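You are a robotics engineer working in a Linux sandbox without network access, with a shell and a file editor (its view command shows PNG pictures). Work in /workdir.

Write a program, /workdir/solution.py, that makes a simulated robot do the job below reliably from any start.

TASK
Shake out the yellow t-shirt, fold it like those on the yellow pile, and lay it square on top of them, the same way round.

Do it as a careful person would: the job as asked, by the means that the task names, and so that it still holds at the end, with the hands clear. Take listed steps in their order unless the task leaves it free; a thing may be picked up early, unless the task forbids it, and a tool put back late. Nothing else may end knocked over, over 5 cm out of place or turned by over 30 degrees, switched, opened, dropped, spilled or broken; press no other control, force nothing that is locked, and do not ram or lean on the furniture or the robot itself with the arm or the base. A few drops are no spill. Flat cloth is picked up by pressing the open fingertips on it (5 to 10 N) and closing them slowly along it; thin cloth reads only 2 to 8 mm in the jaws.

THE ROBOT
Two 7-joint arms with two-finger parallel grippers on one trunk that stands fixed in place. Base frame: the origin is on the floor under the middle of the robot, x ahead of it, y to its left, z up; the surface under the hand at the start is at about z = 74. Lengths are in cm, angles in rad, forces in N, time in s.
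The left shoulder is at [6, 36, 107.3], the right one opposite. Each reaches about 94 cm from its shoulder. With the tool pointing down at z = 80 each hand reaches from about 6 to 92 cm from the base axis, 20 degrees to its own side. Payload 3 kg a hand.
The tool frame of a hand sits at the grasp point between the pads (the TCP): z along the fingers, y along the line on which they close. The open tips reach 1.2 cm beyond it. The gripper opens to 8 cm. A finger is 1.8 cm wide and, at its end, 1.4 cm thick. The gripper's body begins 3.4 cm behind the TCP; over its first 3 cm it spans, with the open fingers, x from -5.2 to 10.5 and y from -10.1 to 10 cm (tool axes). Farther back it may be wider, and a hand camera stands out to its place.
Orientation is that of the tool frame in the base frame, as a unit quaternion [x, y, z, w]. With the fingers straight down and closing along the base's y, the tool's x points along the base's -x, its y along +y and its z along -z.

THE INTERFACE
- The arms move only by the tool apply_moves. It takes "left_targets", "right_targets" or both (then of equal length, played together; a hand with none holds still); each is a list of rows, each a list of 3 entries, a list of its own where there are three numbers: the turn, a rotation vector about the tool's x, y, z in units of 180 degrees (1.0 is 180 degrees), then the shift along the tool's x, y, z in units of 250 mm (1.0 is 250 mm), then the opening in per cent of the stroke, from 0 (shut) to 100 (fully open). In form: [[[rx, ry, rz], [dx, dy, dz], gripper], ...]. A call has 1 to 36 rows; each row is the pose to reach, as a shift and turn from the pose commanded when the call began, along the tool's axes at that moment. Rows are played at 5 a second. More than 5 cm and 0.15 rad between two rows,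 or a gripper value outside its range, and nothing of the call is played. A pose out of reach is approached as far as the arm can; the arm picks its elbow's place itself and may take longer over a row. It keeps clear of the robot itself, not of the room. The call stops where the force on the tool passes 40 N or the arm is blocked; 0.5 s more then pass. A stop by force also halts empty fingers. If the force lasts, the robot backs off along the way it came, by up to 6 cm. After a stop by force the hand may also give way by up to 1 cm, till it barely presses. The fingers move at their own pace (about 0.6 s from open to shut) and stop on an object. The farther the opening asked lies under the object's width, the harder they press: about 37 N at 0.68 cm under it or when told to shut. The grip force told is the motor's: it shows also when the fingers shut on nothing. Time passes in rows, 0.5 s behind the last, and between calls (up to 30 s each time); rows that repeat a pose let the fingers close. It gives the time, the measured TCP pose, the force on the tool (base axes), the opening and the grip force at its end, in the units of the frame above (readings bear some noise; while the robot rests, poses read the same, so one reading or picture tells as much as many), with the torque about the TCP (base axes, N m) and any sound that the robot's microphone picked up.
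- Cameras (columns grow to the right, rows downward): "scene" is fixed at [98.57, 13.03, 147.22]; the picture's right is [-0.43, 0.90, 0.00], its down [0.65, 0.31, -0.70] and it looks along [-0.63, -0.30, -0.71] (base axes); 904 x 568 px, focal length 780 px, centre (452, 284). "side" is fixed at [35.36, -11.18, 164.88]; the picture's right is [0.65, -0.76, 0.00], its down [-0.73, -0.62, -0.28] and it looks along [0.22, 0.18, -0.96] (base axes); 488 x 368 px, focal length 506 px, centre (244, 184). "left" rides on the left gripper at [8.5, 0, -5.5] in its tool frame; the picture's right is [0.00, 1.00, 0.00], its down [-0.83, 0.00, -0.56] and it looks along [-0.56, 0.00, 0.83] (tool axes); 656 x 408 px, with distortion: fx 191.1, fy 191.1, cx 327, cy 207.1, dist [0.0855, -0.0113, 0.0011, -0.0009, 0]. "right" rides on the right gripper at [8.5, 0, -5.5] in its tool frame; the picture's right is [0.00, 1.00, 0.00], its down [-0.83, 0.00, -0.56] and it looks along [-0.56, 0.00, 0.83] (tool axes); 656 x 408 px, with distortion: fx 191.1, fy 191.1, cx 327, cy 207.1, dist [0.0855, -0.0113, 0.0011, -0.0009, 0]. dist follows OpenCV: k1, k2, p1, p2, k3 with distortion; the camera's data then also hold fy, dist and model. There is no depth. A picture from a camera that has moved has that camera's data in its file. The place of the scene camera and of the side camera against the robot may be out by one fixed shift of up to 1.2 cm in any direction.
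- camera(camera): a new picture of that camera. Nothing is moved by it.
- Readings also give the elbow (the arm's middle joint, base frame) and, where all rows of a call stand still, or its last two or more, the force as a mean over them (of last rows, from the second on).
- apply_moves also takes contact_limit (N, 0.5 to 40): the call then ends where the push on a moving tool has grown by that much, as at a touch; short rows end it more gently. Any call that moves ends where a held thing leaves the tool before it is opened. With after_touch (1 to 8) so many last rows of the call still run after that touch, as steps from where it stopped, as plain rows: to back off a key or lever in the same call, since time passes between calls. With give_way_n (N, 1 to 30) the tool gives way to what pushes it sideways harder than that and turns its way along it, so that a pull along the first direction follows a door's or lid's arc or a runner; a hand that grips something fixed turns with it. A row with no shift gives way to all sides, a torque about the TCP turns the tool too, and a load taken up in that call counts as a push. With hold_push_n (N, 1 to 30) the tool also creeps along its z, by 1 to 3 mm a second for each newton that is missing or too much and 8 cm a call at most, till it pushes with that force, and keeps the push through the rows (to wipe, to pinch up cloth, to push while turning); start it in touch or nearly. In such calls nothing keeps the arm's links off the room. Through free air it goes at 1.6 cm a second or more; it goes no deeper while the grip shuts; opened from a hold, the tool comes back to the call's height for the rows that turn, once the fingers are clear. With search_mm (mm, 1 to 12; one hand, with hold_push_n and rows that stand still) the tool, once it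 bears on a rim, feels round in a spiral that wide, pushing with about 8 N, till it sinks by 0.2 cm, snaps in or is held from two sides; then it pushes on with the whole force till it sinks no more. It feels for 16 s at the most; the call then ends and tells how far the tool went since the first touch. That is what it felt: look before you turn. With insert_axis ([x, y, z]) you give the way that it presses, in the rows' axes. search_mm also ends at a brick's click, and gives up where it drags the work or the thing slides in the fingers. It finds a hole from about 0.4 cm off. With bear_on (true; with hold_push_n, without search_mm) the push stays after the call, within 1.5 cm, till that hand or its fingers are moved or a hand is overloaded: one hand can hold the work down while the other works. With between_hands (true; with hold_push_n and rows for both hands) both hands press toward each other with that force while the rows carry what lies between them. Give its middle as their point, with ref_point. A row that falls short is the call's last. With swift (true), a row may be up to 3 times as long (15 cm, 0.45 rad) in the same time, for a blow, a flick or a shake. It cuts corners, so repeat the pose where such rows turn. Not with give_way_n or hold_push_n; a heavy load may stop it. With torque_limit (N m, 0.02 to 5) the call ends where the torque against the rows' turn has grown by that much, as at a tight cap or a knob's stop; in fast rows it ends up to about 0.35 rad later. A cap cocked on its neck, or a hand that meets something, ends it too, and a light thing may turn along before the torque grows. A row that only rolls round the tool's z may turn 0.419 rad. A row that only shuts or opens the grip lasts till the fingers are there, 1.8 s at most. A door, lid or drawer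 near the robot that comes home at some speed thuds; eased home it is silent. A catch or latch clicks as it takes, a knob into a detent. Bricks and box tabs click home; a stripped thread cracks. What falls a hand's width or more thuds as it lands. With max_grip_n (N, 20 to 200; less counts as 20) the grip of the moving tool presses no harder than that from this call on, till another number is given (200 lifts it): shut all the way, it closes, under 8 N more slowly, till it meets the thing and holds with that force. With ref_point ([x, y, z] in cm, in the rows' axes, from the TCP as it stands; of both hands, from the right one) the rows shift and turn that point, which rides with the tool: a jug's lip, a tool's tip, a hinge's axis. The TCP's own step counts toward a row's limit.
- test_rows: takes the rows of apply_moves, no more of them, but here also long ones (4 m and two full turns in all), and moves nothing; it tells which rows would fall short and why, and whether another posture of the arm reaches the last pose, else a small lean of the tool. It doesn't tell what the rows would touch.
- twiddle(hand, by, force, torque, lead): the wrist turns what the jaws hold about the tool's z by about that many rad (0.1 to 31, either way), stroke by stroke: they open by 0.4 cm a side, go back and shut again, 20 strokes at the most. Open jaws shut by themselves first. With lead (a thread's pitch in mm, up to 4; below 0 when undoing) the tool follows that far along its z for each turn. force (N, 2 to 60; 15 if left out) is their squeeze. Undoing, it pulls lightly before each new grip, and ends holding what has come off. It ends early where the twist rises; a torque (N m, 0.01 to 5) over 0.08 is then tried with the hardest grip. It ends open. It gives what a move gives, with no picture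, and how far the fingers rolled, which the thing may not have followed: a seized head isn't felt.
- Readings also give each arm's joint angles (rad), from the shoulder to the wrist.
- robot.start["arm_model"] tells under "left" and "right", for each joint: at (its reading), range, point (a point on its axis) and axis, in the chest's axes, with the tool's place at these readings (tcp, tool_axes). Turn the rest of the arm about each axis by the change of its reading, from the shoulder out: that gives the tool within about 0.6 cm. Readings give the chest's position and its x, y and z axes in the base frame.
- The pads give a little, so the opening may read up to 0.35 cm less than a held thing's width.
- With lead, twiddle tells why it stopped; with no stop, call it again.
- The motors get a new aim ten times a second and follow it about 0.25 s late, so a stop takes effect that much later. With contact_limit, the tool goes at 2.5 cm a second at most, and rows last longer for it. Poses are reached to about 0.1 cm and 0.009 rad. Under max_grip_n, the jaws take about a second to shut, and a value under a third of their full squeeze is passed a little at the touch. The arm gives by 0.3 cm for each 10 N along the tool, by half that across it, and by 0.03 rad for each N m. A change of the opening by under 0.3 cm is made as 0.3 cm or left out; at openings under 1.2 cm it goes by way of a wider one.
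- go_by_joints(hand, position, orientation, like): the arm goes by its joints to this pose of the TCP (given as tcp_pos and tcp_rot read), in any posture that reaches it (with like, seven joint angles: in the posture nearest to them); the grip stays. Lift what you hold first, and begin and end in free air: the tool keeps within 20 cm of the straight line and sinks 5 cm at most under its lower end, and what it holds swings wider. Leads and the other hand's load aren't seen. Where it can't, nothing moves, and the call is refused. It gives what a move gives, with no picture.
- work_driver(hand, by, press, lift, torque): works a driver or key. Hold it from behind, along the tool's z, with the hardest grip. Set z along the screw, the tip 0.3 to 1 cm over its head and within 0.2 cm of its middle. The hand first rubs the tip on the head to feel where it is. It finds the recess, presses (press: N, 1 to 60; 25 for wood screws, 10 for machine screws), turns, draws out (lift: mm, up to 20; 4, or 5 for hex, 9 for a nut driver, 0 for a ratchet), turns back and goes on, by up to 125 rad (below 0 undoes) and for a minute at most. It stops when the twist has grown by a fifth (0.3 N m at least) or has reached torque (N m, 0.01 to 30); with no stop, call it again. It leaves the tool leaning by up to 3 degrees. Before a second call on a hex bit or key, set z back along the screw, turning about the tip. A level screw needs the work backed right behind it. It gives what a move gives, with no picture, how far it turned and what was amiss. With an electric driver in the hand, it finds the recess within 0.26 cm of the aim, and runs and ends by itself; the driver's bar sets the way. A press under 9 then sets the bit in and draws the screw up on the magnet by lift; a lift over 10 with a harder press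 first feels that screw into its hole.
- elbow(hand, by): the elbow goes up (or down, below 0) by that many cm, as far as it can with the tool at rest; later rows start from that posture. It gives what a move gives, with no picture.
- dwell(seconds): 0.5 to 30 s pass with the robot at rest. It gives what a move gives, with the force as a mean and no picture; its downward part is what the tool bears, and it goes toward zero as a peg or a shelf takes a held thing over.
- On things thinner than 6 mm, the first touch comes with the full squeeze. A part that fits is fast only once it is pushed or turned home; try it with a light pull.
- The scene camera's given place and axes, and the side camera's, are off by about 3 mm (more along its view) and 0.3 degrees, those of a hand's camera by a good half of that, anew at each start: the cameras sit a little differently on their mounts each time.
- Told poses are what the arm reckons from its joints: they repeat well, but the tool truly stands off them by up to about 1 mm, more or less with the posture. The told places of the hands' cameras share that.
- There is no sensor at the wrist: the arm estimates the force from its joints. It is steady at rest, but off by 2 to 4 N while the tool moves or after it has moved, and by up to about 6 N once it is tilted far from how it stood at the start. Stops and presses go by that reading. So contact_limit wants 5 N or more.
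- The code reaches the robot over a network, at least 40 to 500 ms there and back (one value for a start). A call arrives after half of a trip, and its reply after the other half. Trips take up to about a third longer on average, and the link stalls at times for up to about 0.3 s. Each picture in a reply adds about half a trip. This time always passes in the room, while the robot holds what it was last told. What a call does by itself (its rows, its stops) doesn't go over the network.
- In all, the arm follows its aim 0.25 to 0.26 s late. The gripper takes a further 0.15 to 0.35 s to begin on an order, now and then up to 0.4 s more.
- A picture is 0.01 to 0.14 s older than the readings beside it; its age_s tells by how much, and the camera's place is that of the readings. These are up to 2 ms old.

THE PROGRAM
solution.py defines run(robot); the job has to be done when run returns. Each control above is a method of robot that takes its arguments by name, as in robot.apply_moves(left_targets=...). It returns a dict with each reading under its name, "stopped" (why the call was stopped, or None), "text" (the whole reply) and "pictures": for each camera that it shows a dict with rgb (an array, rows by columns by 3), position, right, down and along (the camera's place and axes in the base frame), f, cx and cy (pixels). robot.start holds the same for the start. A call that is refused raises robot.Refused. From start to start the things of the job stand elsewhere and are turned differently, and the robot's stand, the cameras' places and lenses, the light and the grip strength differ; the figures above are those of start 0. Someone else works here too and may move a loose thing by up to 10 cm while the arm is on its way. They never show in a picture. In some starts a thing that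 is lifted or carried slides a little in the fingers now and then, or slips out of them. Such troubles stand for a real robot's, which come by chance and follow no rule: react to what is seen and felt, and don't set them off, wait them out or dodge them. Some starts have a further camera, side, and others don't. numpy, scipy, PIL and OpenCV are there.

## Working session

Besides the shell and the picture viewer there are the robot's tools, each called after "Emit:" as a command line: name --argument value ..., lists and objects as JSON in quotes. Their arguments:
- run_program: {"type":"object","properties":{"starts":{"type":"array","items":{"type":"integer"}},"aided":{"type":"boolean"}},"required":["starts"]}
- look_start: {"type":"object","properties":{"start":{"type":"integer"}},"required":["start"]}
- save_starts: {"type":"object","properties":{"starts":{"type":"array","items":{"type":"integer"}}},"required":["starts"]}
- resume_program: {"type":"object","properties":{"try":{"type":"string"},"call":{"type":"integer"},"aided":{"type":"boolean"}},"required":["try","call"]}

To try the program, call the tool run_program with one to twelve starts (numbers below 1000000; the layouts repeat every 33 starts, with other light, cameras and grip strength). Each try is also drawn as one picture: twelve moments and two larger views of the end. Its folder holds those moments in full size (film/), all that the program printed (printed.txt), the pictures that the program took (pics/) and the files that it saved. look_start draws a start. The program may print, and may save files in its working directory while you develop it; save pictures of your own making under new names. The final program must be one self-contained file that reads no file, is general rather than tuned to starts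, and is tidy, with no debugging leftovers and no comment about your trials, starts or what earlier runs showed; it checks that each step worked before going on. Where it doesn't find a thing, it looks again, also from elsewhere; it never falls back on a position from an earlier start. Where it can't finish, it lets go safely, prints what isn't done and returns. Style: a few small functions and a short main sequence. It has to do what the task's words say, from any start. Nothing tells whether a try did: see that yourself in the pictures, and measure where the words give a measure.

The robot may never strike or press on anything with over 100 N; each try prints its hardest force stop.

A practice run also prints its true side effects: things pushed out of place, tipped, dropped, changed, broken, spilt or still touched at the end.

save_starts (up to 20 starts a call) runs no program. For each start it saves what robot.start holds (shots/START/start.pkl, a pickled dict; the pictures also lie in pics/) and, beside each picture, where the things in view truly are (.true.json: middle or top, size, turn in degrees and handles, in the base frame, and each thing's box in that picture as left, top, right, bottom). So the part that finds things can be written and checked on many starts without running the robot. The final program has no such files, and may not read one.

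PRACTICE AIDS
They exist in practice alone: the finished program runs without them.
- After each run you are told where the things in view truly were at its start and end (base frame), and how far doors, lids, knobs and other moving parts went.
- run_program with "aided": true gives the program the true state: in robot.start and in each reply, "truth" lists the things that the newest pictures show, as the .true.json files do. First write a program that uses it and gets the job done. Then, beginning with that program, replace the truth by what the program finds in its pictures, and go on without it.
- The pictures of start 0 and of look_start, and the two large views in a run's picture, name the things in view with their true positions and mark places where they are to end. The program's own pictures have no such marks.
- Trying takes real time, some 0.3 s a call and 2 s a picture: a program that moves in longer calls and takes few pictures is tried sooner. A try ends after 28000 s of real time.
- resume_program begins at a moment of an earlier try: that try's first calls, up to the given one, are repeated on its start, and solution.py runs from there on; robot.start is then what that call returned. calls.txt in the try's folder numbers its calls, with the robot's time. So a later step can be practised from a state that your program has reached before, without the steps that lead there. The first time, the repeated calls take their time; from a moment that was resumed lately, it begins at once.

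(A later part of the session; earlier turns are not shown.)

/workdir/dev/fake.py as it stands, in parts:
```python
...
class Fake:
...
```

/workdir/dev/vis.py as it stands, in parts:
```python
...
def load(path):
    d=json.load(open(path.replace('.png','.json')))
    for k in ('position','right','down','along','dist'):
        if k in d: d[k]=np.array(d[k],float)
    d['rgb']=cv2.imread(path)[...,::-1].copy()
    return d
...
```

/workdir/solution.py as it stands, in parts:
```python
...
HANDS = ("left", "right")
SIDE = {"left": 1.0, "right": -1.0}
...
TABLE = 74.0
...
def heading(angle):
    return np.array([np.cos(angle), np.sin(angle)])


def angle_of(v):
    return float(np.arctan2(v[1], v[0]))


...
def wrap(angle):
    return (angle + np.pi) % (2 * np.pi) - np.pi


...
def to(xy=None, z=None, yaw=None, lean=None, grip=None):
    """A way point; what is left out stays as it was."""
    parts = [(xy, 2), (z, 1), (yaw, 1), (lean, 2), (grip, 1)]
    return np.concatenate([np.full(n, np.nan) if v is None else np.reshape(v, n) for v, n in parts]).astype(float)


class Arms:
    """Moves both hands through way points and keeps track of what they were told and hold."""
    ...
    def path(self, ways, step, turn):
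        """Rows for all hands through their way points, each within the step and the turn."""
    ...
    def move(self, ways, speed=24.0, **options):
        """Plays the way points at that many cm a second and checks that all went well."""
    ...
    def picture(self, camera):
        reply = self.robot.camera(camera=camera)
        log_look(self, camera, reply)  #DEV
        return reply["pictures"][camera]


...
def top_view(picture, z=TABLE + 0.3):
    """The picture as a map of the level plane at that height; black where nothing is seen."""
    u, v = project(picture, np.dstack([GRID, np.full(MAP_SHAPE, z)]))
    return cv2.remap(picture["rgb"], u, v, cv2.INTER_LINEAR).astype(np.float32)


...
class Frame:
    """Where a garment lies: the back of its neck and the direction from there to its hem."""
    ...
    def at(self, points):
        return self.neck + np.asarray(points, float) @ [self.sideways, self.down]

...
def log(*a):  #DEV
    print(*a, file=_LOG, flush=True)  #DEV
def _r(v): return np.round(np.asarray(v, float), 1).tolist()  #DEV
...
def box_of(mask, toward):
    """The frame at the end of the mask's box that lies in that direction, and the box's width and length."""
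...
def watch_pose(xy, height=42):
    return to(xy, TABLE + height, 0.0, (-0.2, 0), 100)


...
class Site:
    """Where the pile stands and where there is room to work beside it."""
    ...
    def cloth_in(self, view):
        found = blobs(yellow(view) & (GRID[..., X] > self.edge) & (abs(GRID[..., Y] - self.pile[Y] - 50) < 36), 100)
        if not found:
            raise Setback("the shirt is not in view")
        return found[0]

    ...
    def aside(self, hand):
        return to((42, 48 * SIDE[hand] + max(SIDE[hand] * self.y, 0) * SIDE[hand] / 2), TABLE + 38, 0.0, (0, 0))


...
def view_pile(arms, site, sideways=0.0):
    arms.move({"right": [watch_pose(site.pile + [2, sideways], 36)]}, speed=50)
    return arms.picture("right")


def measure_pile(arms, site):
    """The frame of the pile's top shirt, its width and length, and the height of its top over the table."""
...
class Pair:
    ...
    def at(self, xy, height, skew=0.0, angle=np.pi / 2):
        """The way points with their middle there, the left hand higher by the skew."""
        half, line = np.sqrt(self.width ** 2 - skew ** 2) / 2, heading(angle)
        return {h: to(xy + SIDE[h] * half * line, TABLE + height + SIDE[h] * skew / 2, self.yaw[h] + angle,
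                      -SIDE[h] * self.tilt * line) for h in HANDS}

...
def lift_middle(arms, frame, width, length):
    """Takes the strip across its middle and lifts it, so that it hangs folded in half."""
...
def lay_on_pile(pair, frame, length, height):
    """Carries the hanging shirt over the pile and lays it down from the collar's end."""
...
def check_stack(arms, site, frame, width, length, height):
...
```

```bash
cd /workdir; cat dev/p_fit.py dev/p_log.py; cat dev/mk.sh
```

```text
# ---------------------------------------------------------------- the shirt's cut

# Half the outline of the flat shirt, as (sideways, down) from the back of the neck.
CUT = np.array([(0, 0), (5.7, -1), (15.2, 3.2), (27.3, 10.3), (21.7, 19.7), (17.7, 18.5), (17.6, 46.5), (0, 46.5)])
PARTS = ("collar", "shoulder", "sleeve", "cuff", "armpit", "side", "hem")


def outline():
    """Points along the whole outline, their outward normals, and the part and side of each."""
    points, normals, names = [], [], []
    for side in (1, -1):
        for part, a, b in zip(PARTS, CUT, CUT[1:]):
            count = int(np.linalg.norm(b - a) * 1.5)
            points += list((a + (b - a) * (np.arange(count)[:, None] + 0.5) / count) * [side, 1])
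            normals += [-across(unit(b - a)) * [side, 1]] * count
            names += [(part, side)] * count
    return np.array(points), np.array(normals), names


OUTLINE, NORMALS, NAMES = outline()


class Frame:
    """Where a garment lies: the back of its neck and the direction from there to its hem."""

    def __init__(self, neck, angle):
        self.neck, self.angle = np.array(neck, float), float(angle)
        self.down = heading(angle)
        self.sideways = across(self.down)

    def at(self, points):
        return self.neck + np.asarray(points, float) @ [self.sideways, self.down]

    def local(self, points):
        return (points - self.neck) @ np.transpose([self.sideways, self.down])


def sample(field, points):
    return ndimage.map_coordinates(field, ((points - MAP_ORIGIN) / CELL).T, order=1, mode="nearest")


def edge_distance(mask):
    """Distance to the mask's edge, negative inside."""
    return CELL * np.where(mask, 0.5 - ndimage.distance_transform_edt(mask), ndimage.distance_transform_edt(~mask) - 0.5)


def fit_shirt(mask):
    """The frame in which most of the flat outline lies on the mask's edge, and the share of each part that does."""
    coarse, reach = cv2.GaussianBlur(mask[::2, ::2].astype(np.float32), (0, 0), 0.8), 64
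    inner = OUTLINE - [0, 22]
    best = (-np.inf, None)
    for angle in np.radians(np.arange(0, 360, 4)):
        frame, kernel = Frame((0, 0), angle), np.zeros((2 * reach + 1,) * 2, np.float32)
        for sign in (1, -1):
            np.add.at(kernel, tuple(np.round(frame.at(inner + 0.9 * sign * NORMALS) / (2 * CELL)).astype(int).T + reach), -sign)
        score = cv2.filter2D(coarse, -1, kernel, borderType=cv2.BORDER_CONSTANT)
        cell = np.unravel_index(score.argmax(), score.shape)
        if score[cell] > best[0]:
            best = score[cell], np.r_[MAP_ORIGIN + 2 * CELL * np.array(cell) - 22 * frame.down, angle]
    distance = edge_distance(mask)
    frame = settle(distance, Frame(best[1][:2], best[1][2]), OUTLINE)
    on_edge = (sample(distance, frame.at(OUTLINE - 1.3 * NORMALS)) < 0) & (sample(distance, frame.at(OUTLINE + 1.3 * NORMALS)) > 0)
    return frame, {name: np.mean([hit for hit, n in zip(on_edge, NAMES) if n == name]) for name in set(NAMES)}


def settle(distance, frame, points):
    """The nearby frame that puts these points of the outline on the cloth's edge."""
    middle = points.mean(0)
    placed = lambda p: Frame(p[:2] - Frame((0, 0), p[2]).at(middle), p[2])
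    return placed(optimize.least_squares(lambda p: sample(distance, placed(p).at(points)), np.r_[frame.at(middle), frame.angle],
                                         loss="arctan", f_scale=0.8, x_scale=[1, 1, 0.05]).x)


def spot_on(mask, frame, point):
    """Where that point of the cut lies, going by the edges around it."""
    near = OUTLINE[np.linalg.norm(OUTLINE - point, axis=1) < 17]
    return settle(edge_distance(mask), frame, near).at(point)
import time, pickle  #DEV
_T0 = time.time(); _LOG = open("log.txt", "w"); _N = [0]; _TRUTH = [None]; _ROBOT = [None]  #DEV
def log(*a):  #DEV
    print(*a, file=_LOG, flush=True)  #DEV
def _r(v): return np.round(np.asarray(v, float), 1).tolist()  #DEV
def log_move(arms, rows, options):  #DEV
    _N[0] += 1; r = arms.reply  #DEV
    log(f"[{_N[0]}] t={r['t']:.1f} w={time.time()-_T0:.0f} n={len(rows)} g{arms.least_gap(rows):.0f}", *options, *[f"{h[0]}:{_r(r[h+'_tcp_pos'])} y{arms.pose[h][3]:.2f} L{arms.pose[h][4]:.2f},{arms.pose[h][5]:.2f} F{_r(r[h+'_contact_force'])} o{r[h+'_opening']} q{_r(r[h+'_joint angles'])[0:7:2]}" + (f" MISS {arms.miss(h, rows[-1]):.1f}" if arms.miss(h, rows[-1]) > 1.5 else "") for h in rows[0]], "STOP " + r["stopped"][:90] if r["stopped"] else "")  #DEV
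    if not r["stopped"] and "hold_push_n" not in options and any(arms.miss(h, rows[-1]) > 1.5 for h in rows[0]): log(r["text"][-500:])  #DEV
def log_look(arms, camera, reply):  #DEV
    _N[0] += 1; s = ""  #DEV
    for t in reply.get("truth") or []:  #DEV
        if t["name"] == "yellow t-shirt":  #DEV
            _TRUTH[0] = t; s = f"own {t['own_corners']} neck {t['neck']} open {t['lies_open']} top {t['top_z']}" + str({k: v for k, v in t.items() if k not in ('own_corners', 'neck', 'lies_open', 'top_z', 'name', 'centre', 'corners', 'box')})  #DEV
    s += " PILE" + str([(t["centre"][:2], t["yaw"]) for t in reply.get("truth") or [] if t["name"].startswith("folded")]) if reply.get("truth") else ""  #DEV
    p = reply["pictures"][camera]  #DEV
    cv2.imwrite(f"c{_N[0]:03d}_{camera}.png", p["rgb"][..., ::-1])  #DEV
    import json; json.dump({**{k: np.asarray(v).tolist() for k, v in p.items() if k != "rgb"}, "truth": _TRUTH[0] if s.startswith("own") else None}, open(f"c{_N[0]:03d}_{camera}.json", "w"))  #DEV
    log(f"[{_N[0]}] look {camera}", s)  #DEV
def show_fit(frame, parts, *more):  #DEV
    log("fit", _r(frame.neck), round(np.degrees(wrap(frame.angle)), 1), {p[:4]: (round(float(parts[p, 1]), 1), round(float(parts[p, -1]), 1)) for p in PARTS}, *map(_r, more))  #DEV
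_V = {}  #DEV
def variant(site):  #DEV
    k = int(round((site.pile[0] - 46) / 5)) + int(round((site.pile[1] + 13.3) / -5))  #DEV
    _V.update([{"u": 10.75, "skew": 4}, {"u": 12.5, "skew": 2}][k % 2]); log("variant", _V)  #DEV
cd /workdir; cat dev/p_core.py dev/p_fit.py dev/p_log.py dev/p_job.py "$@" > solution.py; python3 -m py_compile solution.py; date
```

```bash
cd /workdir; cat dev/p_job.py
```

```text
# ---------------------------------------------------------------- the table and the pile

def box_of(mask, toward):
    """The frame at the end of the mask's box that lies in that direction, and the box's width and length."""
    corners = cv2.boxPoints(cv2.minAreaRect(places(mask).astype(np.float32)))
    angle = angle_of(min((corners[i] - corners[i - 1] for i in range(4)), key=lambda side: unit(side) @ toward))
    local = Frame((0, 0), angle).local(places(mask))
    low, high = np.percentile(local, [0.3, 99.7], axis=0) + [[-0.15], [0.15]]
    return Frame(Frame((0, 0), angle).at(((low[0] + high[0]) / 2, low[1])), angle), *(high - low)


def squareness(mask):
    _, width, length = box_of(mask, heading(0))
    return mask.sum() * CELL ** 2 / (width * length)


def print_on(view, mask):
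    """The places of the print, which is darker and greener than the cloth around it."""
    red, green, blue = np.moveaxis(cv2.GaussianBlur(view, (0, 0), 0.8) + 1, -1, 0)
    darker = red < 0.95 * cv2.medianBlur(view[..., 0].astype(np.uint8), 31)
    greener = (green / red > np.percentile((green / red)[mask], 20) + 0.04) & (blue < 0.85 * green)
    return places(darker & greener & ndimage.binary_erosion(mask, iterations=8))


def watch_pose(xy, height=42):
    return to(xy, TABLE + height, 0.0, (-0.2, 0), 100)


def near_edge(view, shirt):
    """How near the robot the table under the shirt begins."""
    tint = view / (view.sum(-1, keepdims=True) + 1)
    ring = ndimage.binary_dilation(shirt, iterations=24) & ~ndimage.binary_dilation(shirt, iterations=12)
    table = np.linalg.norm(tint - np.median(tint[ring], axis=0), axis=-1) < 0.04
    return places((table | shirt)[:, ring.any(0)].mean(1, keepdims=True) > 0.6)[0, X]


class Site:
    """Where the pile stands and where there is room to work beside it."""

    def __init__(self, arms):
        for x, y in ((46, -3), (62, -3), (54, -20), (54, 15)):
            arms.move({h: [watch_pose((x, y + 25 * SIDE[h]), 44)] for h in HANDS}, speed=50)
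            pictures = [arms.picture(h) for h in HANDS]
            views = [top_view(picture, TABLE + 2) for picture in pictures]
            view = np.where((GRID[..., Y:] > y) & views[0].any(-1, keepdims=True), *views)
            found = blobs(yellow(view) & (GRID[..., X] < 100) & (abs(GRID[..., Y]) < 70), 200)
            if len(found) > 1 and max(map(squareness, found)) > 0.87:
                break
        else:
            raise Setback("the shirt and its pile are not both in view")
        pile = found.pop(int(np.argmax([squareness(blob) for blob in found])))
        self.pile = places(pile).mean(0)
        self.edge = near_edge(top_view(pictures[0], TABLE), found[0])
        self.near = max(self.edge - 2, 37)
        self.y = np.clip(8, self.pile[Y] + 41, self.pile[Y] + 50)
        log("site", _r(self.pile), self.edge, self.near, self.y)  #DEV

    def cloth_in(self, view):
        found = blobs(yellow(view) & (GRID[..., X] > self.edge) & (abs(GRID[..., Y] - self.pile[Y] - 50) < 36), 100)
        if not found:
            raise Setback("the shirt is not in view")
        return found[0]

    def pile_in(self, view):
        found = blobs(yellow(view) & (np.abs(GRID - self.pile).max(-1) < 26), 200)
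        if not found:
            raise Setback("the pile is not in view")
        return min(found, key=lambda blob: np.linalg.norm(places(blob).mean(0) - self.pile))

    def aside(self, hand):
        return to((42, 48 * SIDE[hand] + max(SIDE[hand] * self.y, 0) * SIDE[hand] / 2), TABLE + 38, 0.0, (0, 0))


def survey(arms, site, z=TABLE + 0.3):
    """A top view of the work place and the shirt's mask in it."""
    arms.move({h: [watch_pose((site.near + 16, site.y + 18 * SIDE[h]))] for h in HANDS}, speed=50)
    views = [top_view(arms.picture(h), z) for h in HANDS]
    return views[1], site.cloth_in(views[0]) & site.cloth_in(views[1])


def view_pile(arms, site, sideways=0.0):
    arms.move({"right": [watch_pose(site.pile + [2, sideways], 36)]}, speed=50)
    return arms.picture("right")


def measure_pile(arms, site):
    """The frame of the pile's top shirt, its width and length, and the height of its top over the table."""
    pictures = [view_pile(arms, site, 15), view_pile(arms, site)]
    inside = places(ndimage.binary_erosion(site.pile_in(top_view(pictures[1], TABLE + 3)), iterations=12))

    def likeness(height):
        points = np.c_[inside, np.full(len(inside), TABLE + height)]
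        return np.corrcoef([ndimage.map_coordinates(p["rgb"][..., 0].astype(float), project(p, points)[::-1], order=1)
                            for p in pictures])[0, 1]

    height = max(np.arange(1, 14, 0.2), key=likeness)
    view = top_view(pictures[1], TABLE + height)
    mask = site.pile_in(view)
    site.pile, marks = places(mask).mean(0), print_on(view, mask)
    log("pile", _r(site.pile), height, likeness(height), len(marks), squareness(mask))  #DEV
    if likeness(height) < 0.5 or len(marks) < 20:
        raise Setback("the pile could not be measured")
    return *box_of(mask, site.pile - marks.mean(0)), height


# ---------------------------------------------------------------- handling the cloth

class Pair:
    """Both hands as they hold a line of the cloth between them."""

    def __init__(self, arms, width=None, tilt=0.0):
        line = (arms.pose["left"] - arms.pose["right"])[:2]
        self.arms, self.tilt, self.width = arms, tilt, width or np.linalg.norm(line)
        self.angle, self.middle = angle_of(line), arms.pose["right"][:2] + line / 2
        self.yaw = {h: arms.pose[h][YAW] - self.angle for h in HANDS}

    def at(self, xy, height, skew=0.0, angle=np.pi / 2):
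        """The way points with their middle there, the left hand higher by the skew."""
        half, line = np.sqrt(self.width ** 2 - skew ** 2) / 2, heading(angle)
        return {h: to(xy + SIDE[h] * half * line, TABLE + height + SIDE[h] * skew / 2, self.yaw[h] + angle,
                      -SIDE[h] * self.tilt * line) for h in HANDS}

    def go(self, *stations, speed=24):
        self.arms.move({h: [station[h] for station in stations] for h in HANDS}, speed)

    def hang(self, xy, height, skew=0.0):
        """Lifts the cloth clear, draws it just taut and shakes it."""
        station = self.at(xy, height, skew)
        self.go({h: to(z=TABLE + 12) for h in HANDS}, station, station, station)
        tension = (self.arms.reply["right_contact_force"][Y] - self.arms.reply["left_contact_force"][Y]) / 2
        self.width += np.clip((TENSION - tension) / 3, -4, 1)
        log("tension", round(tension, 1), round(self.width, 1))  #DEV
        self.go(*[self.at(xy, height + rise, skew) for rise in SHAKE], speed=65)


SHAKE = (11, 11, -1, -1, 11, 11, -1, 0)
TENSION = 4.0
FOLD_LINE = 9.6                     # the sides fold under this far from the middle


def trail(arms, site):
    """Shakes the shirt from the left hand and draws it out along the table; gives its tail and its length."""
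    start, end = np.array([site.near + 11, site.y - 16]), np.array([site.near + 11, site.y + 26])
    arms.move({"right": [site.aside("right")], "left": [to(z=TABLE + 20), to(start, TABLE + 62, 0.0, (0, 0))]})
    arms.move({"left": [to(z=TABLE + 62 + rise) for rise in SHAKE]}, speed=65)
    arms.move({"left": [to(z=TABLE + 58), to(end, TABLE + 20, lean=(0, 0))]})
    arms.move({"right": [watch_pose(start - 4, 34)]}, speed=50)
    spot, axis = tip_toward(places(site.cloth_in(top_view(arms.picture("right"), TABLE + 0.5))), unit(start - end))
    log("tail", _r(spot), _r(axis), "length", _r(np.linalg.norm(spot - end) + 10))  #DEV
    return spot, axis, np.linalg.norm(spot - end) + 10


def lay_diagonal(arms, site, length):
    """Hangs the shirt between its two tips and lays it down; the left hand keeps its hold. Gives the mask."""
    pair = Pair(arms, min(length, 54))
    far, near = (min(site.near + 41, 84), site.y), (site.near, site.y)
    pair.go({"left": to(), "right": to(z=TABLE + 12)}, pair.at(far, 42), pair.at(far, 42), pair.at(far, 34), pair.at(near, 3))
    let_go(arms, ["right"])
    arms.move({"right": [watch_pose((site.near + 14, site.y - 10))]}, speed=50)
    return site.cloth_in(top_view(arms.picture("right")))


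def shoulder_spot(arms, mask):
    """Where to take the shoulder above the hem corner that the left hand holds, if it lies open."""
    frame, fits = fit_shirt(mask)
    held = frame.local(arms.pose["left"][:2])
    side = np.sign(held[0])
    show_fit(frame, fits, held)  #DEV
    if np.linalg.norm(held - [16 * side, 43]) < 9 and min(fits["shoulder", side], fits["collar", side]) > 0.6:
        return spot_on(mask, frame, (_V["u"] * side, 2.6 + 0.44 * (_V["u"] - 10.75))), frame
    return None, frame


def lay_flat(pair, site, skew=0.0):
    """Shakes the shirt and lays it toward the robot, which turns it over."""
    far = (min(site.near + 49, 90), site.y)
    pair.hang((site.near + 26, site.y), 50, skew)
    pair.go(*[pair.at(far, 46, skew)] * 3, pair.at(far, 40, skew), pair.at((site.near + 1, site.y), 2.5))
    let_go(pair.arms, HANDS)


def spread(arms, site):
    """Works the heap open, until the shirt lies flat with its collar to the right."""
    spot, axis = tip_toward(places(survey(arms, site, TABLE + 0.5)[1]), unit([-0.6, 1]), 2.5)
    for _ in range(7):
        pinch(arms, plan_pinch(arms, {"left": spot}, across(axis)))
        spot, axis, length = trail(arms, site)
        if length > 51.5:
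            pinch(arms, plan_pinch(arms, {"right": spot}, across(axis)))
            mask = lay_diagonal(arms, site, length)
            shoulder, frame = shoulder_spot(arms, mask)
            if shoulder is not None:
                pinch(arms, plan_pinch(arms, {"right": shoulder}, frame.sideways, turn=wrap(np.pi / 2 - frame.angle)))
                return lay_flat(Pair(arms, 43.6 - 0.55 * (_V["u"] - 10.75)), site, skew=_V["skew"])
            spot, axis = tip_toward(places(mask), unit([-0.4, -1]))
        let_go(arms, ["left"])
        arms.move({"right": [site.aside("right")]}, speed=50)
    raise Setback("the shirt did not come open")


def ends_of_line(mask, frame, sideways):
    """Where the line along the shirt, that far from its middle, enters and leaves the cloth."""
    line = np.array([(sideways, v) for v in np.arange(-6, 54, 0.1)])
    inside = line[sample(edge_distance(mask), frame.at(line)) < 0]
    if len(inside) < 340:
        raise Setback("the shirt does not lie open")
    return inside[0], inside[-1]


def lay_folded(pair, site):
    """Lays the hanging shirt toward the robot and back over itself, which folds both sides under."""
    fold, width = site.near + 6, 2 * FOLD_LINE + 0.1
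    far = (fold + 29, site.y)
    pair.hang((fold + 20, site.y), 46)
    arc = [(-0.62, 0.68), (-0.28, 0.86), (0.14, 0.88), (0.45, 0.62), (0.72, 0.33), (0.975, 0.13)]
    arc = [pair.at((fold + ahead * width, site.y), up * width) for ahead, up in arc]
    pair.go(*[pair.at(far, 41)] * 3, pair.at(far, 37), arc[0])
    pair.go(*arc[1:], speed=15)
    let_go(pair.arms, HANDS, width=35)


def fold_sides(arms, site):
    """Turns the shirt over until it lies smooth and face up, then folds its sides under."""
    was_face_down = False
    for _ in range(4):
        view, mask = survey(arms, site)
        frame, fits = fit_shirt(mask)
        show_fit(frame, fits, len(print_on(view, mask)))  #DEV
        if abs(wrap(frame.angle - np.pi / 2)) > 0.4:
            raise Setback("the shirt does not lie open")
        top, bottom = ends_of_line(mask, frame, -FOLD_LINE)
        face_up = was_face_down or len(print_on(view, mask)) > 12
        smooth = min(fits[part, -1] for part in ("shoulder", "sleeve", "side")) > 0.6 and bottom[1] - top[1] > 44
        log("line", _r(top), _r(bottom), face_up, smooth)  #DEV
        spots = {"right": frame.at(top + [0, 1.4]), "left": frame.at(bottom - [0, 1.4])}
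        pinch(arms, plan_pinch(arms, spots, frame.sideways))
        pair = Pair(arms, np.linalg.norm(spots["left"] - spots["right"]) + 0.5)
        if face_up and smooth:
            return lay_folded(pair, site)
        lay_flat(pair, site)
        was_face_down = not face_up
    raise Setback("the shirt did not lie smooth")


def check_strip(arms, site):
    """The frame, width and length of the shirt with its sides folded under, if that is neat."""
    view, mask = survey(arms, site, TABLE + 0.8)
    frame, width, length = box_of(mask, heading(-np.pi / 2))
    marks = frame.local(print_on(view, mask))
    log("strip", _r(frame.neck), round(frame.angle, 2), _r([width, length]), round(squareness(mask), 3), len(marks), _r(marks.mean(0)) if len(marks) else "")  #DEV
    if len(marks) < 30 or abs(marks[:, 0].mean()) > 2.5 or not 18 < width < 24 or length < 44 or squareness(mask) < 0.85:
        raise Setback("the sides are not folded neatly")
    return frame, width, length


def lift_middle(arms, frame, width, length):
    """Takes the strip across its middle and lifts it, so that it hangs folded in half."""
    tilt, poses = 0.36, {}
    line = -frame.sideways
    for hand in HANDS:
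        spot, lean = frame.at((0, length / 2 + 0.8)) + SIDE[hand] * (width / 2 - 4.3) * line, -SIDE[hand] * tilt * line
        poses[hand] = np.r_[np.r_[spot, TABLE] - TIP * finger_axis(lean), angle_of(line) - np.pi * (hand == "left"), lean, 0]
    pinch(arms, poses, width=75, push=10)
    pair = Pair(arms, tilt=tilt)
    pair.go(*[pair.at(pair.middle - back * frame.down, up, angle=pair.angle) for back, up in ((5, 12), (14, 25), (14, 28))])
    return Pair(arms, pair.width, tilt)


def lay_on_pile(pair, frame, length, height):
    """Carries the hanging shirt over the pile and lays it down from the collar's end."""
    angle = pair.angle + wrap(frame.angle - np.pi / 2 - pair.angle)
    station = lambda down, up: pair.at(frame.at((0, down)), height + up, angle=angle)
    reached = lambda goals: all(overreach(h, p) < 0.3 for h, p in eased({h: np.nan_to_num(p) for h, p in goals.items()}, pair.arms.pose).items())
    first = next((down for down in np.arange(-2, 15.0) if reached(station(down, 23))), 15)
    log("run-up", first)  #DEV
    shares = np.linspace(0, 1, 7)[1:]
    pair.go(*[pair.at(pair.middle + s * (frame.at((0, first)) - pair.middle), height + 28, angle=pair.angle + s * (angle - pair.angle)) for s in shares])
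    pair.arms.picture("scene")  #DEV
    pair.go(station(first, 25), station(first, 25), station(first, 23), station(length - 1.8, 3), speed=15)
    let_go(pair.arms, HANDS, width=50)


def check_stack(arms, site, frame, width, length, height):
    arms.move({"left": [site.aside("left")]}, speed=50)
    view = top_view(view_pile(arms, site), TABLE + height + 1)
    mask = site.pile_in(view)
    local, marks = frame.local(places(mask)), frame.local(print_on(view, mask))
    log("stack", _r(local.min(0) - [-width / 2, 0]), _r(local.max(0) - [width / 2, length]), len(marks), _r(marks.mean(0)) if len(marks) else "")  #DEV
    arms.picture("scene")  #DEV
    arms.picture("side") if "side" in arms.robot.start["pictures"] else 0  #DEV


def run(robot):
    arms = Arms(robot)
    try:
        site = Site(arms)
        variant(site)  #DEV
        spread(arms, site)
        fold_sides(arms, site)
        pile, width, length, height = measure_pile(arms, site)
        log("pile box", _r(pile.neck), round(pile.angle, 3), _r([width, length]))  #DEV
        pair = lift_middle(arms, *check_strip(arms, site))
        lay_on_pile(pair, pile, length, height)
        check_stack(arms, site, pile, width, length, height)
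    except Setback as setback:
        log("SETBACK", setback); print("SETBACK", setback)
```

```bash
cd /workdir; ls shots | head -50 | tr '\n' ' '; ls shots/3/ shots/3/pics; cat dev/mont.py; cat dev/g2.py; cat /tmp/t8.py; cat dev/fake.py
```

```text
0 1 10 11 12 13 14 15 16 17 18 19 2 20 21 22 23 24 25 26 27 28 29 3 30 31 32 33 34 35 4 5 6 7 8 9 shots/3/:
pics
start.pkl

shots/3/pics:
000_left.json
000_left.png
000_left.true.json
000_right.json
000_right.png
000_right.true.json
000_scene.json
000_scene.png
000_scene.true.json
000_side.json
000_side.png
000_side.true.json
import sys, cv2, numpy as np
def montage(ims, cols, w=None, labels=None):
    if w is None: w=ims[0].shape[1]
    out=[]
    for i,im in enumerate(ims):
        if im.ndim==2: im=cv2.cvtColor(im,cv2.COLOR_GRAY2BGR)
        h=int(round(im.shape[0]*w/im.shape[1]))
        im=cv2.resize(im,(w,h),interpolation=cv2.INTER_AREA if w<im.shape[1] else cv2.INTER_CUBIC)
        if labels is not None:
            cv2.putText(im,str(labels[i]),(4,16),0,0.5,(0,0,0),3);cv2.putText(im,str(labels[i]),(4,16),0,0.5,(255,255,255),1)
        out.append(im)
    H=max(i.shape[0] for i in out)
    rows=(len(out)+cols-1)//cols
    M=np.zeros((rows*H,cols*w,3),np.uint8)
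    for i,im in enumerate(out):
        r,c=divmod(i,cols); M[r*H:r*H+im.shape[0],c*w:(c+1)*w]=im
    return M
if __name__=='__main__':
    out,cols,w=sys.argv[1],int(sys.argv[2]),int(sys.argv[3])
    fs=sys.argv[4:]
    cv2.imwrite(out,montage([cv2.imread(f) for f in fs],cols,w,['/'.join(f.split('/')[-3::2]) for f in fs]))


def slide_stack(arms, site, height, shift):
    """Presses the open fingertips on the stack and slides it over the table."""
    z = TABLE + height + TIP
    arms.move({"right": [to(site.pile, z + 10, 0.0, (0, 0), 100)]}, speed=50)
    arms.move({"right": [to(z=z + 1)]})
    arms.play([{"right": arms.pose["right"]}] * 5, hold_push_n=8)
    arms.play(arms.path({"right": [to(site.pile + shift)]}, 1.5, 0.1), hold_push_n=8)
    arms.move({"right": [to(z=z + 10)]})
    site.pile = site.pile + shift


def run(robot):
    arms = Arms(robot)
    site = Site.__new__(Site); site.pile = np.array([61, -48.3]); site.edge = 36; site.near = 37; site.y = 1.5
    try:
        view = top_view(robot.start["pictures"]["right"], TABLE + 0.8)
        strip, width, length = box_of(site.cloth_in(view), heading(-np.pi / 2))
        shift = np.array([-8.4, 9.5])
        slide_stack(arms, site, 3.6, shift)
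        pile, w, l, height = measure_pile(arms, site)
        log("pile box", _r(pile.neck), round(pile.angle, 3), _r([w, l]))
        pair = lift_middle(arms, strip, 21.0, length)
        lay_on_pile(pair, pile, l, height)
        check_stack(arms, site, pile, w, l, height)
        slide_stack(arms, site, height + 2.5, -shift)
        check_stack(arms, site, Frame(pile.neck - shift, pile.angle), w, l, height)
    except Setback as e:
        log("SETBACK", e); print("SETBACK", e)
import sys,glob,os,time; sys.path.insert(0,'/workdir/dev'); os.chdir('/tmp')
from fake import Fake
from vis import load
exec(open('/workdir/solution.py').read())
class F2(Fake):
    def camera(s,camera):
        return {'pictures':{camera:load(s.q.pop(0))}}
R='/workdir/runs/'
r=F2(0); r.q=[R+'015_start0/'+f+'.png' for f in 'c002_left c003_right c002_left c003_right c012_right c023_right c030_right c039_left c040_right c039_left c040_right c039_left c040_right c039_left c040_right'.split()]
r=F2(3); r.q=[R+'015_start3/'+f+'.png' for f in 'c002_left c003_right c003_right c052_right c051_left c052_right c003_right c003_right c003_right c003_right'.split()]
arms=Arms(r); site=Site(arms); pile,w,l,h=measure_pile(arms,site); log(pile.neck,pile.angle,w,l,h)
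pair = lift_middle(arms, *check_strip(arms, site)); lay_on_pile(pair, pile, l, h); check_stack(arms, site, pile, w, l, h)
"""A kinematic stand-in for the robot, to catch crashes and clearance/reach problems before a real try."""
import pickle, numpy as np, json, glob
from scipy.spatial.transform import Rotation as Rot
class Fake:
    class Refused(Exception): pass
    def __init__(s, n):
        s.start=pickle.load(open(f'/workdir/shots/{n}/start.pkl','rb'))
        th={}
        for f in glob.glob(f'/workdir/shots/{n}/pics/*.true.json'):
            for t in json.load(open(f))['things']: th[(t['name'],tuple(t['centre']))]=t
        s.start['truth']=sorted(th.values(),key=lambda t:-t['centre'][2])
        s.r=dict(s.start)
    def apply_moves(s, **kw):
        r=dict(s.r); n=0
        for h in ('left','right'):
            rows=kw.get(h+'_targets')
            if rows is None: continue
            assert 1<=len(rows)<=36
            k=3 if kw.get('swift') else 1
            prev=(Rot.identity(),np.zeros(3))
            for rv,d,g in rows:
                q=Rot.from_rotvec(np.array(rv)*np.pi); d=np.array(d)*25
                assert np.linalg.norm(d-prev[1])<=5*k and (prev[0].inv()*q).magnitude()<=0.15*k and 0<=g<=100,(h,d-prev[1],(prev[0].inv()*q).magnitude())
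                prev=(q,d)
            R=Rot.from_quat(r[h+'_tcp_rot'])
            r[h+'_tcp_pos']=(np.array(r[h+'_tcp_pos'])+R.apply(d)).tolist(); r[h+'_tcp_rot']=(R*q).as_quat().tolist()
            if 'hold_push_n' in kw: r[h+'_tcp_pos'][2]=75.4
            r[h+'_opening']=max(0.3,g*0.08); n=len(rows)
        r['t']+=n*0.2+0.8; r['stopped']=None
        s.r=r; return r
    def camera(s,camera): return {'pictures':{camera:s.start['pictures'][camera]},'truth':s.start['truth']}
```

```bash
cd /workdir; python3 dev/mont.py /tmp/m.png 2 800 shots/3/pics/000_scene.png shots/17/pics/000_scene.png shots/25/pics/000_scene.png shots/19/pics/000_scene.png; python3 -c "
import json
for t in json.load(open('shots/17/pics/000_scene.true.json'))['things']: print(t)"
```

```text
{'name': 'yellow t-shirt', 'centre': [74.4, 12.7, 77.0], 'corners': [[69.7, 25.2, 75.5], [69.1, 3.5, 75.3], [83.2, 4.8, 74.6], [78.5, 21.9, 74.9]], 'top_z': 82.8, 'own_corners': [[68.1, 17.8, 74.2], [72.2, 10.6, 74.5], [69.8, 5.4, 74.1], [72.9, 23.1, 74.1]], 'lies_open': 0.18, 'neck': [82.4, 6.5, 74.9], 'box': [436, 370, 638, 568]}
{'name': 'potted nerve plant', 'centre': [59.0, 56.5, 77.3], 'size': [3.8, 3.8, 6.7], 'yaw': -90.0, 'tilt': 0, 'foot_top_z': [74.0, 80.7], 'box': [730, 200, 766, 251]}
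{'name': 'potted moss', 'centre': [59.0, 64.0, 76.5], 'size': [3.8, 3.8, 5.1], 'yaw': -90.0, 'tilt': 0, 'foot_top_z': [74.0, 79.1], 'box': [769, 194, 801, 234]}
{'name': 'folded yellow t-shirt', 'centre': [76.0, -33.3, 77.1], 'size': [21.5, 24.4, 2.1], 'yaw': -89.0, 'tilt': 0, 'foot_top_z': [76.1, 78.1], 'box': [90, 545, 163, 568]}
{'name': 'folded yellow t-shirt', 'centre': [76.8, -32.8, 75.0], 'size': [21.5, 24.4, 2.1], 'yaw': -91.0, 'tilt': 0, 'foot_top_z': [73.8, 76.2], 'box': [158, 559, 177, 568]}
{'name': 'glasshouse roof', 'centre': [69.0, 64.0, 77.3], 'size': [14.4, 7.8, 6.7], 'yaw': -90.0, 'tilt': 0, 'foot_top_z': [74.0, 80.7], 'box': [777, 223, 900, 303]}
```

View /tmp/m.png

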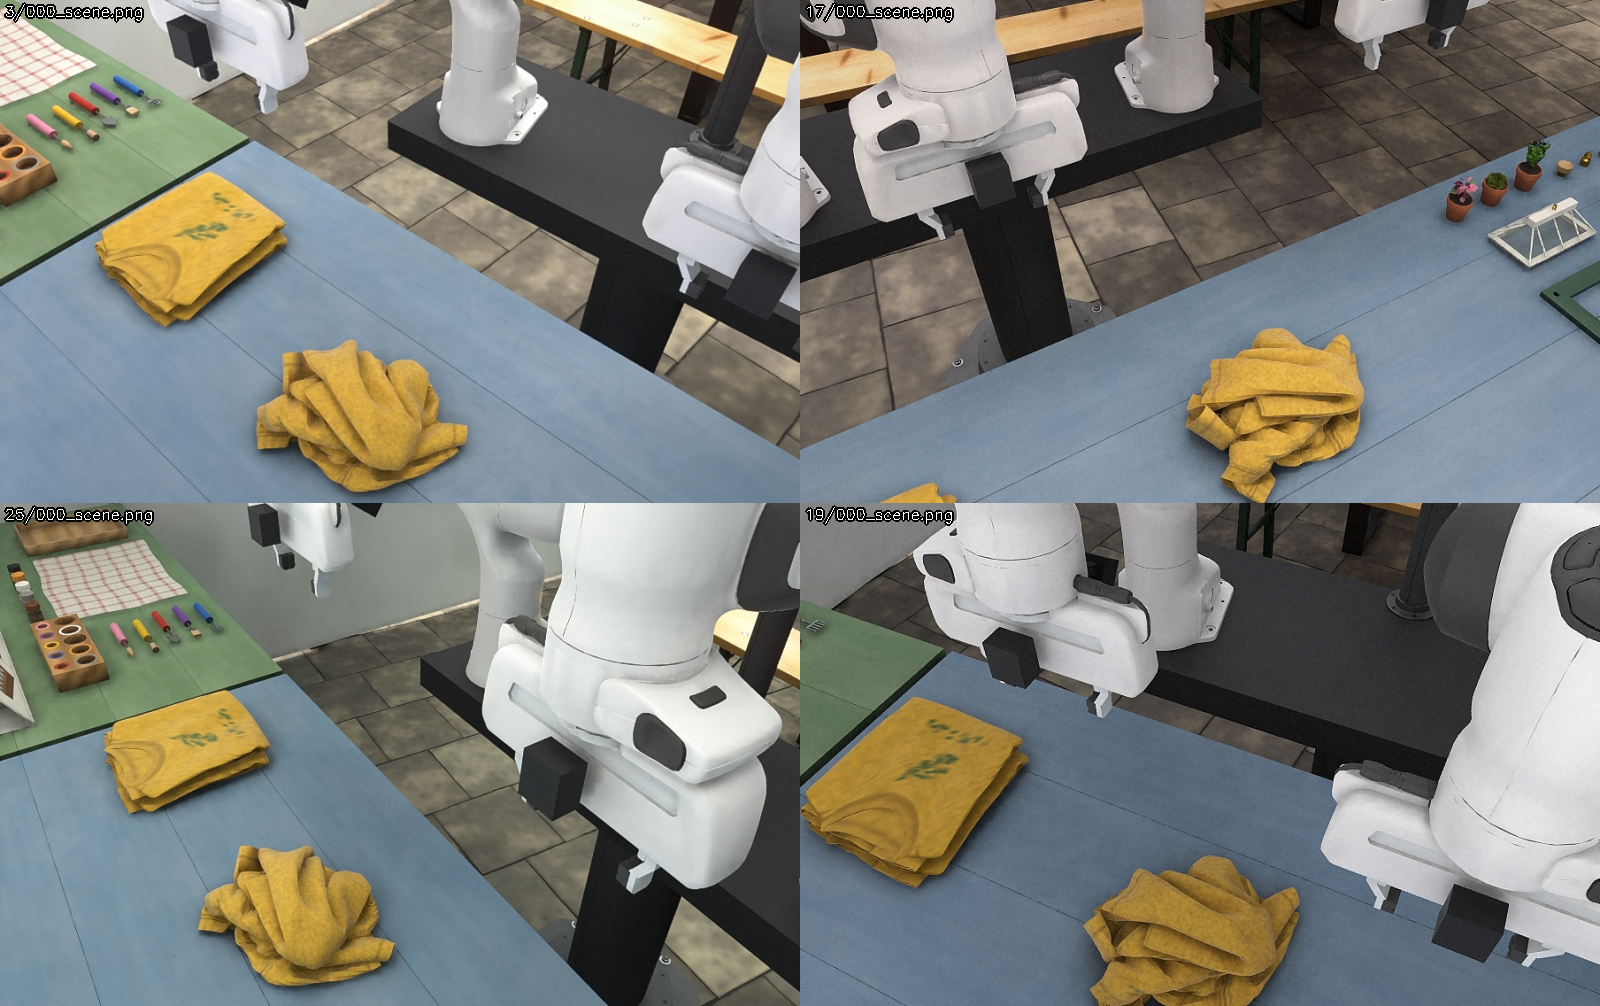

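```bash
cd /workdir; cat > dev/g3.py <<'EOF'


WRIST_RANGE = (25.0, 71.2)


def push_pile(arms, site, frame, width, length, distance):
    """Slides the pile that far to its left (right, below 0) with both open fingertips low on its side."""
    way = -np.sign(distance) * frame.sideways
    touch = frame.at((0, length / 2)) - (width / 2 + 2) * way
    end = touch + abs(distance) * way
    arms.move({"right": [to(touch - 2.5 * way, TABLE + 16, wrap(angle_of(way) - np.pi), 0.45 * way, 100)]}, speed=50)
    arms.move({"right": [to(z=TABLE + 2.4)]})
    arms.move({"right": [to(end)]}, speed=8)
    arms.picture("scene")  #DEV
    arms.move({"right": [to(end - 3 * way), to(z=TABLE + 16)]})
    site.pile = site.pile + abs(distance) * way


def run(robot):
    arms = Arms(robot)
    site = Site.__new__(Site); site.pile = np.array([61, -48.3]); site.edge = 36; site.near = 37; site.y = 1.5
    try:
        view = top_view(robot.start["pictures"]["right"], TABLE + 0.8)
        strip, width, length = box_of(site.cloth_in(view), heading(-np.pi / 2))
        log("strip", _r(strip.neck), _r([width, length]))
        arms.move({"left": [site.aside("left")]}, speed=50)
        push_pile(arms, site, Frame((72.6, -48.3), np.pi), 20.4, 22.7, 14.5)
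        pile, w, l, height = measure_pile(arms, site)
        log("pile box", _r(pile.neck), round(pile.angle, 3), _r([w, l]))
        pair = lift_middle(arms, strip, 21.0, length)
        lay_on_pile(pair, pile, l, height)
        check_stack(arms, site, pile, w, l, height)
        push_pile(arms, site, pile, w, l, -14.5)
        check_stack(arms, site, Frame(pile.neck - [0, 14.5], pile.angle), w, l, height)
    except Setback as e:
        log("SETBACK", e); print("SETBACK", e)
EOF
sh dev/mk.sh dev/g3.py
cat > /tmp/t9.py <<'EOF'
import sys,glob,os,time; sys.path.insert(0,'/workdir/dev'); os.chdir('/tmp')
from fake import Fake
from vis import load
exec(open('/workdir/solution.py').read())
r=Fake(3); arms=Arms(r)
site = Site.__new__(Site); site.pile = np.array([61, -48.3]); site.edge = 36; site.near = 37; site.y = 1.5
arms.move({h: [watch_pose((site.near + 16, site.y + 18 * SIDE[h]))] for h in HANDS}, speed=50)
arms.move({"left": [site.aside("left")]}, speed=50)
push_pile(arms, site, Frame((72.6, -48.3), np.pi), 20.4, 22.7, 14.5)
pile=Frame((72.6,-33.8),np.pi)
view_pile(arms,site)
pair = lift_middle(arms, Frame((53,-21.5),np.pi/2), 21.0, 47); lay_on_pile(pair, pile, 22.7, 3.5)
arms.move({"left": [site.aside("left")]}, speed=50); view_pile(arms,site)
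push_pile(arms, site, pile, 20.4, 22.7, -14.5)
EOF
python3 /tmp/t9.py; cat /tmp/log.txt | cut -c1-260
```

```text
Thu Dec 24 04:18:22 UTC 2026
[1] t=1.2 w=0 n=2 g14 swift l:[53.0, 19.5, 116.0] y0.00 L-0.20,0.00 F[0.0, 0.0, 0.0] o8.0 q[0.2, 0.1, 0.0, 0.3] r:[53.0, -16.5, 116.0] y0.00 L-0.20,0.00 F[0.0, 0.0, 0.0] o8.0 q[0.1, 0.0, 0.0, 0.1] 
[2] t=2.8 w=0 n=4 g21 swift l:[42.0, 48.8, 112.0] y0.00 L0.00,0.00 F[0.0, 0.0, 0.0] o8.0 q[0.2, 0.1, 0.0, 0.3] 
[3] t=4.8 w=0 n=6 g51 swift r:[61.2, -63.0, 90.0] y-1.57 L0.00,0.45 F[0.0, 0.0, 0.0] o8.0 q[0.1, 0.0, 0.0, 0.1] 
[4] t=6.2 w=0 n=3 g70 r:[61.2, -63.0, 76.4] y-1.57 L0.00,0.45 F[0.0, 0.0, 0.0] o8.0 q[0.1, 0.0, 0.0, 0.1] 
[5] t=9.2 w=0 n=11 g66 r:[61.2, -46.0, 76.4] y-1.57 L0.00,0.45 F[0.0, 0.0, 0.0] o8.0 q[0.1, 0.0, 0.0, 0.1] 
[6] look scene own [[59.3, -6.0, 74.2], [64.9, -12.1, 74.5], [63.7, -17.6, 74.1], [62.8, 0.3, 74.1]] neck [75.8, -13.8, 74.9] open 0.18 top 82.8{} PILE[([61.0, -48.3], -89.0), ([61.9, -47.8], -91.0)]
[7] t=10.8 w=0 n=4 g63 r:[61.2, -49.0, 90.0] y-1.57 L0.00,0.45 F[0.0, 0.0, 0.0] o8.0 q[0.1, 0.0, 0.0, 0.1] 
[8] t=12.4 w=0 n=4 g54 swift r:[63.0, -33.8, 110.0] y0.00 L-0.20,0.00 F[0.0, 0.0, 0.0] o8.0 q[0.1, 0.0, 0.0, 0.1] 
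[9] look right own [[59.3, -6.0, 74.2], [64.9, -12.1, 74.5], [63.7, -17.6, 74.1], [62.8, 0.3, 74.1]] neck [75.8, -13.8, 74.9] open 0.18 top 82.8{} PILE[([61.0, -48.3], -89.0), ([61.9, -47.8], -91.0)]
[10] t=14.8 w=0 n=8 g4 swift l:[59.6, 2.8, 84.1] y-3.14 L-0.38,-0.02 F[0.0, 0.0, 0.0] o6.0 q[0.2, 0.1, 0.0, 0.3] r:[46.4, 2.8, 84.1] y-0.00 L0.40,0.04 F[0.0, 0.0, 0.0] o6.0 q[0.1, 0.0, 0.0, 0.1] 
[11] t=16.2 w=0 n=3 g4 l:[59.6, 2.8, 75.9] y-3.14 L-0.38,-0.02 F[0.0, 0.0, 0.0] o6.0 q[0.2, 0.1, 0.0, 0.3] r:[46.4, 2.8, 75.9] y-0.00 L0.40,0.04 F[0.0, 0.0, 0.0] o6.0 q[0.1, 0.0, 0.0, 0.1] 
[12] t=19.2 w=0 n=11 g5 hold_push_n l:[59.6, 2.8, 75.4] y-3.14 L-0.38,-0.02 F[0.0, 0.0, 0.0] o0.3 q[0.2, 0.1, 0.0, 0.3] r:[46.4, 2.8, 75.4] y-0.00 L0.40,0.04 F[0.0, 0.0, 0.0] o0.3 q[0.1, 0.0, 0.0, 0.1] 
[13] t=21.6 w=0 n=8 g4 l:[59.6, -11.2, 102.0] y-3.14 L-0.37,-0.02 F[0.0, 0.0, 0.0] o0.3 q[0.2, 0.1, 0.0, 0.3] r:[46.4, -11.2, 102.0] y-0.00 L0.38,0.03 F[0.0, 0.0, 0.0] o0.3 q[0.1, 0.0, 0.0, 0.1] 
run-up -2.0
[14] t=26.4 w=0 n=20 g5 l:[74.6, -27.2, 105.5] y-1.57 L0.59,-0.80 F[0.0, 0.0, 0.0] o0.3 q[0.2, 0.1, 0.0, 0.3] r:[74.6, -40.4, 105.5] y1.57 L0.00,0.36 F[0.0, 0.0, 0.0] o0.3 q[0.1, 0.0, 0.0, 0.1] 
[15] look scene own [[59.3, -6.0, 74.2], [64.9, -12.1, 74.5], [63.7, -17.6, 74.1], [62.8, 0.3, 74.1]] neck [75.8, -13.8, 74.9] open 0.18 top 82.8{} PILE[([61.0, -48.3], -89.0), ([61.9, -47.8], -91.0)]
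[16] t=31.4 w=0 n=21 g9 l:[51.7, -27.2, 80.5] y-1.57 L-0.00,-0.36 F[0.0, 0.0, 0.0] o0.3 q[0.2, 0.1, 0.0, 0.3] r:[51.7, -40.4, 80.5] y1.57 L0.00,0.36 F[0.0, 0.0, 0.0] o0.3 q[0.1, 0.0, 0.0, 0.1] 
[17] t=32.8 w=0 n=3 g9 l:[51.7, -27.2, 88.5] y-1.57 L-0.00,-0.36 F[0.0, 0.0, 0.0] o4.0 q[0.2, 0.1, 0.0, 0.3] r:[51.7, -40.4, 88.5] y1.57 L0.00,0.36 F[0.0, 0.0, 0.0] o4.0 q[0.1, 0.0, 0.0, 0.1] 
[18] t=35.4 w=0 n=9 g17 swift l:[42.0, 48.8, 112.0] y0.00 L0.00,0.00 F[0.0, 0.0, 0.0] o4.0 q[0.2, 0.1, 0.0, 0.3] 
[19] t=37.0 w=0 n=4 g54 swift r:[63.0, -33.8, 110.0] y0.00 L-0.20,0.00 F[0.0, 0.0, 0.0] o8.0 q[0.1, 0.0, 0.0, 0.1] 
[20] look right own [[59.3, -6.0, 74.2], [64.9, -12.1, 74.5], [63.7, -17.6, 74.1], [62.8, 0.3, 74.1]] neck [75.8, -13.8, 74.9] open 0.18 top 82.8{} PILE[([61.0, -48.3], -89.0), ([61.9, -47.8], -91.0)]
[21] t=38.6 w=0 n=4 g44 swift r:[61.2, -19.1, 90.0] y1.57 L-0.00,-0.45 F[0.0, 0.0, 0.0] o8.0 q[0.1, 0.0, 0.0, 0.1] 
[22] t=40.0 w=0 n=3 g45 r:[61.2, -19.1, 76.4] y1.57 L-0.00,-0.45 F[0.0, 0.0, 0.0] o8.0 q[0.1, 0.0, 0.0, 0.1] 
[23] t=43.0 w=1 n=11 g49 r:[61.2, -36.1, 76.4] y1.57 L-0.00,-0.45 F[0.0, 0.0, 0.0] o8.0 q[0.1, 0.0, 0.0, 0.1] 
[24] look scene own [[59.3, -6.0, 74.2], [64.9, -12.1, 74.5], [63.7, -17.6, 74.1], [62.8, 0.3, 74.1]] neck [75.8, -13.8, 74.9] open 0.18 top 82.8{} PILE[([61.0, -48.3], -89.0), ([61.9, -47.8], -91.0)]
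[25] t=44.6 w=1 n=4 g52 r:[61.2, -33.1, 90.0] y1.57 L-0.00,-0.45 F[0.0, 0.0, 0.0] o8.0 q[0.1, 0.0, 0.0, 0.1] 
```

Emit:
resume_program --try "015_start3" --call 52 --aided true

```text
start 3: the program ran to its end; ended at 132 s after 4 calls; force stops 1, the hardest at 40 N; side effects: tee pile was pushed out of place; picture: runs/023_start3/film.png
truly, at the start (base frame, cm): yellow t-shirt middle [66.5, -9.5, 77.0], its own corners (two of the hem, then the upper outer ends) [[59.3, -6.0, 74.2], [64.9, -12.1, 74.5], [63.7, -17.6, 74.1], [62.8, 0.3, 74.1]], the middle of its top edge [75.8, -13.8, 74.9], 18% lying open; potted nerve plant middle [44.0, 41.5, 77.3], turned -90.0 degrees; folded yellow t-shirt middle [61.0, -48.3, 77.1], turned -89.0 degrees; folded yellow t-shirt middle [61.9, -47.8, 75.0], turned -91.0 degrees; glasshouse roof middle [54.0, 49.0, 77.3], turned -90.0 degrees; potted moss middle [44.0, 49.0, 76.5], turned -90.0 degrees; eaves frame middle [68.0, 49.0, 74.5], turned -90.0 degrees
truly, at the end (base frame, cm): yellow t-shirt middle [55.1, -0.6, 74.9], its own corners (two of the hem, then the upper outer ends) [[63.0, 23.9, 75.0], [48.4, 23.5, 74.2], [57.8, -8.6, 74.1], [57.9, -13.5, 74.3]], the middle of its top edge [55.0, -22.6, 74.2], 59% lying open; folded yellow t-shirt middle [62.0, -41.4, 75.0], turned -89.0 degrees; folded yellow t-shirt middle [61.0, -40.5, 77.1], turned -88.0 degrees; potted nerve plant middle [44.0, 41.5, 77.3], turned -90.0 degrees; potted moss middle [44.0, 49.0, 76.5], turned -90.0 degrees; glasshouse roof middle [54.0, 49.0, 77.3], turned -90.0 degrees; tool block middle [70.5, -91.5, 76.0], turned -90.0 degrees; little tamper middle [55.3, -91.9, 74.7], turned -180.0 degrees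; little dibber middle [59.9, -92.5, 74.7], turned -180.0 degrees
SETBACK stopped in row 9 (right hand): the force on the tool passed its limit at 40 N (the readings are from after the stop); the commanded pose is now the measured one
```

```bash
cd /workdir; cat runs/023_start3/log.txt | cut -c1-260; ls runs/023_start3 runs/023_start3/film; tail -5 runs/023_start3/calls.txt | cut -c1-300
```

```text
strip [54.8, -22.6] [23.3, 47.0]
[1] t=126.9 w=3 n=4 g21 swift l:[42.0, 48.6, 112.0] y0.00 L0.00,0.00 F[0.2, -1.0, 0.6] o8.0 q[0.5, -0.7, -0.4, 0.1] 
[2] t=128.8 w=5 n=6 g52 swift r:[61.2, -63.0, 89.9] y-1.57 L0.00,0.45 F[-0.8, 0.3, 0.9] o8.0 q[-0.7, 0.2, 0.3, 0.8] 
[3] t=130.1 w=7 n=3 g70 r:[61.3, -63.0, 76.3] y-1.57 L0.00,0.45 F[-0.9, -1.1, -0.2] o8.0 q[-0.7, 0.2, 0.3, 0.8] 
[4] t=132.4 w=11 n=11 g66 r:[61.5, -52.3, 76.8] y-1.57 L0.01,0.45 F[-0.4, -0.2, 0.8] o8.0 q[-0.6, 0.2, 0.4, 0.8] MISS 6.4 STOP stopped in row 9 (right hand): the force on the tool passed its limit at 40 N (the reading
SETBACK stopped in row 9 (right hand): the force on the tool passed its limit at 40 N (the readings are from after the stop); the commanded pose is now the measured one
runs/023_start3:
calls.txt
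film
film.png
log.txt
pics
printed.txt
solution.py

runs/023_start3/film:
00_125s.png
01_125s.png
02_125s.png
03_132s.png
04_132s.png
05_132s.png
06_132s.png
07_132s.png
08_132s.png
09_132s.png
10_132s.png
11_132s.png
52 125.3 s camera
53 126.9 s apply_moves
54 128.8 s apply_moves
55 130.1 s apply_moves
56 132.4 s apply_moves
```

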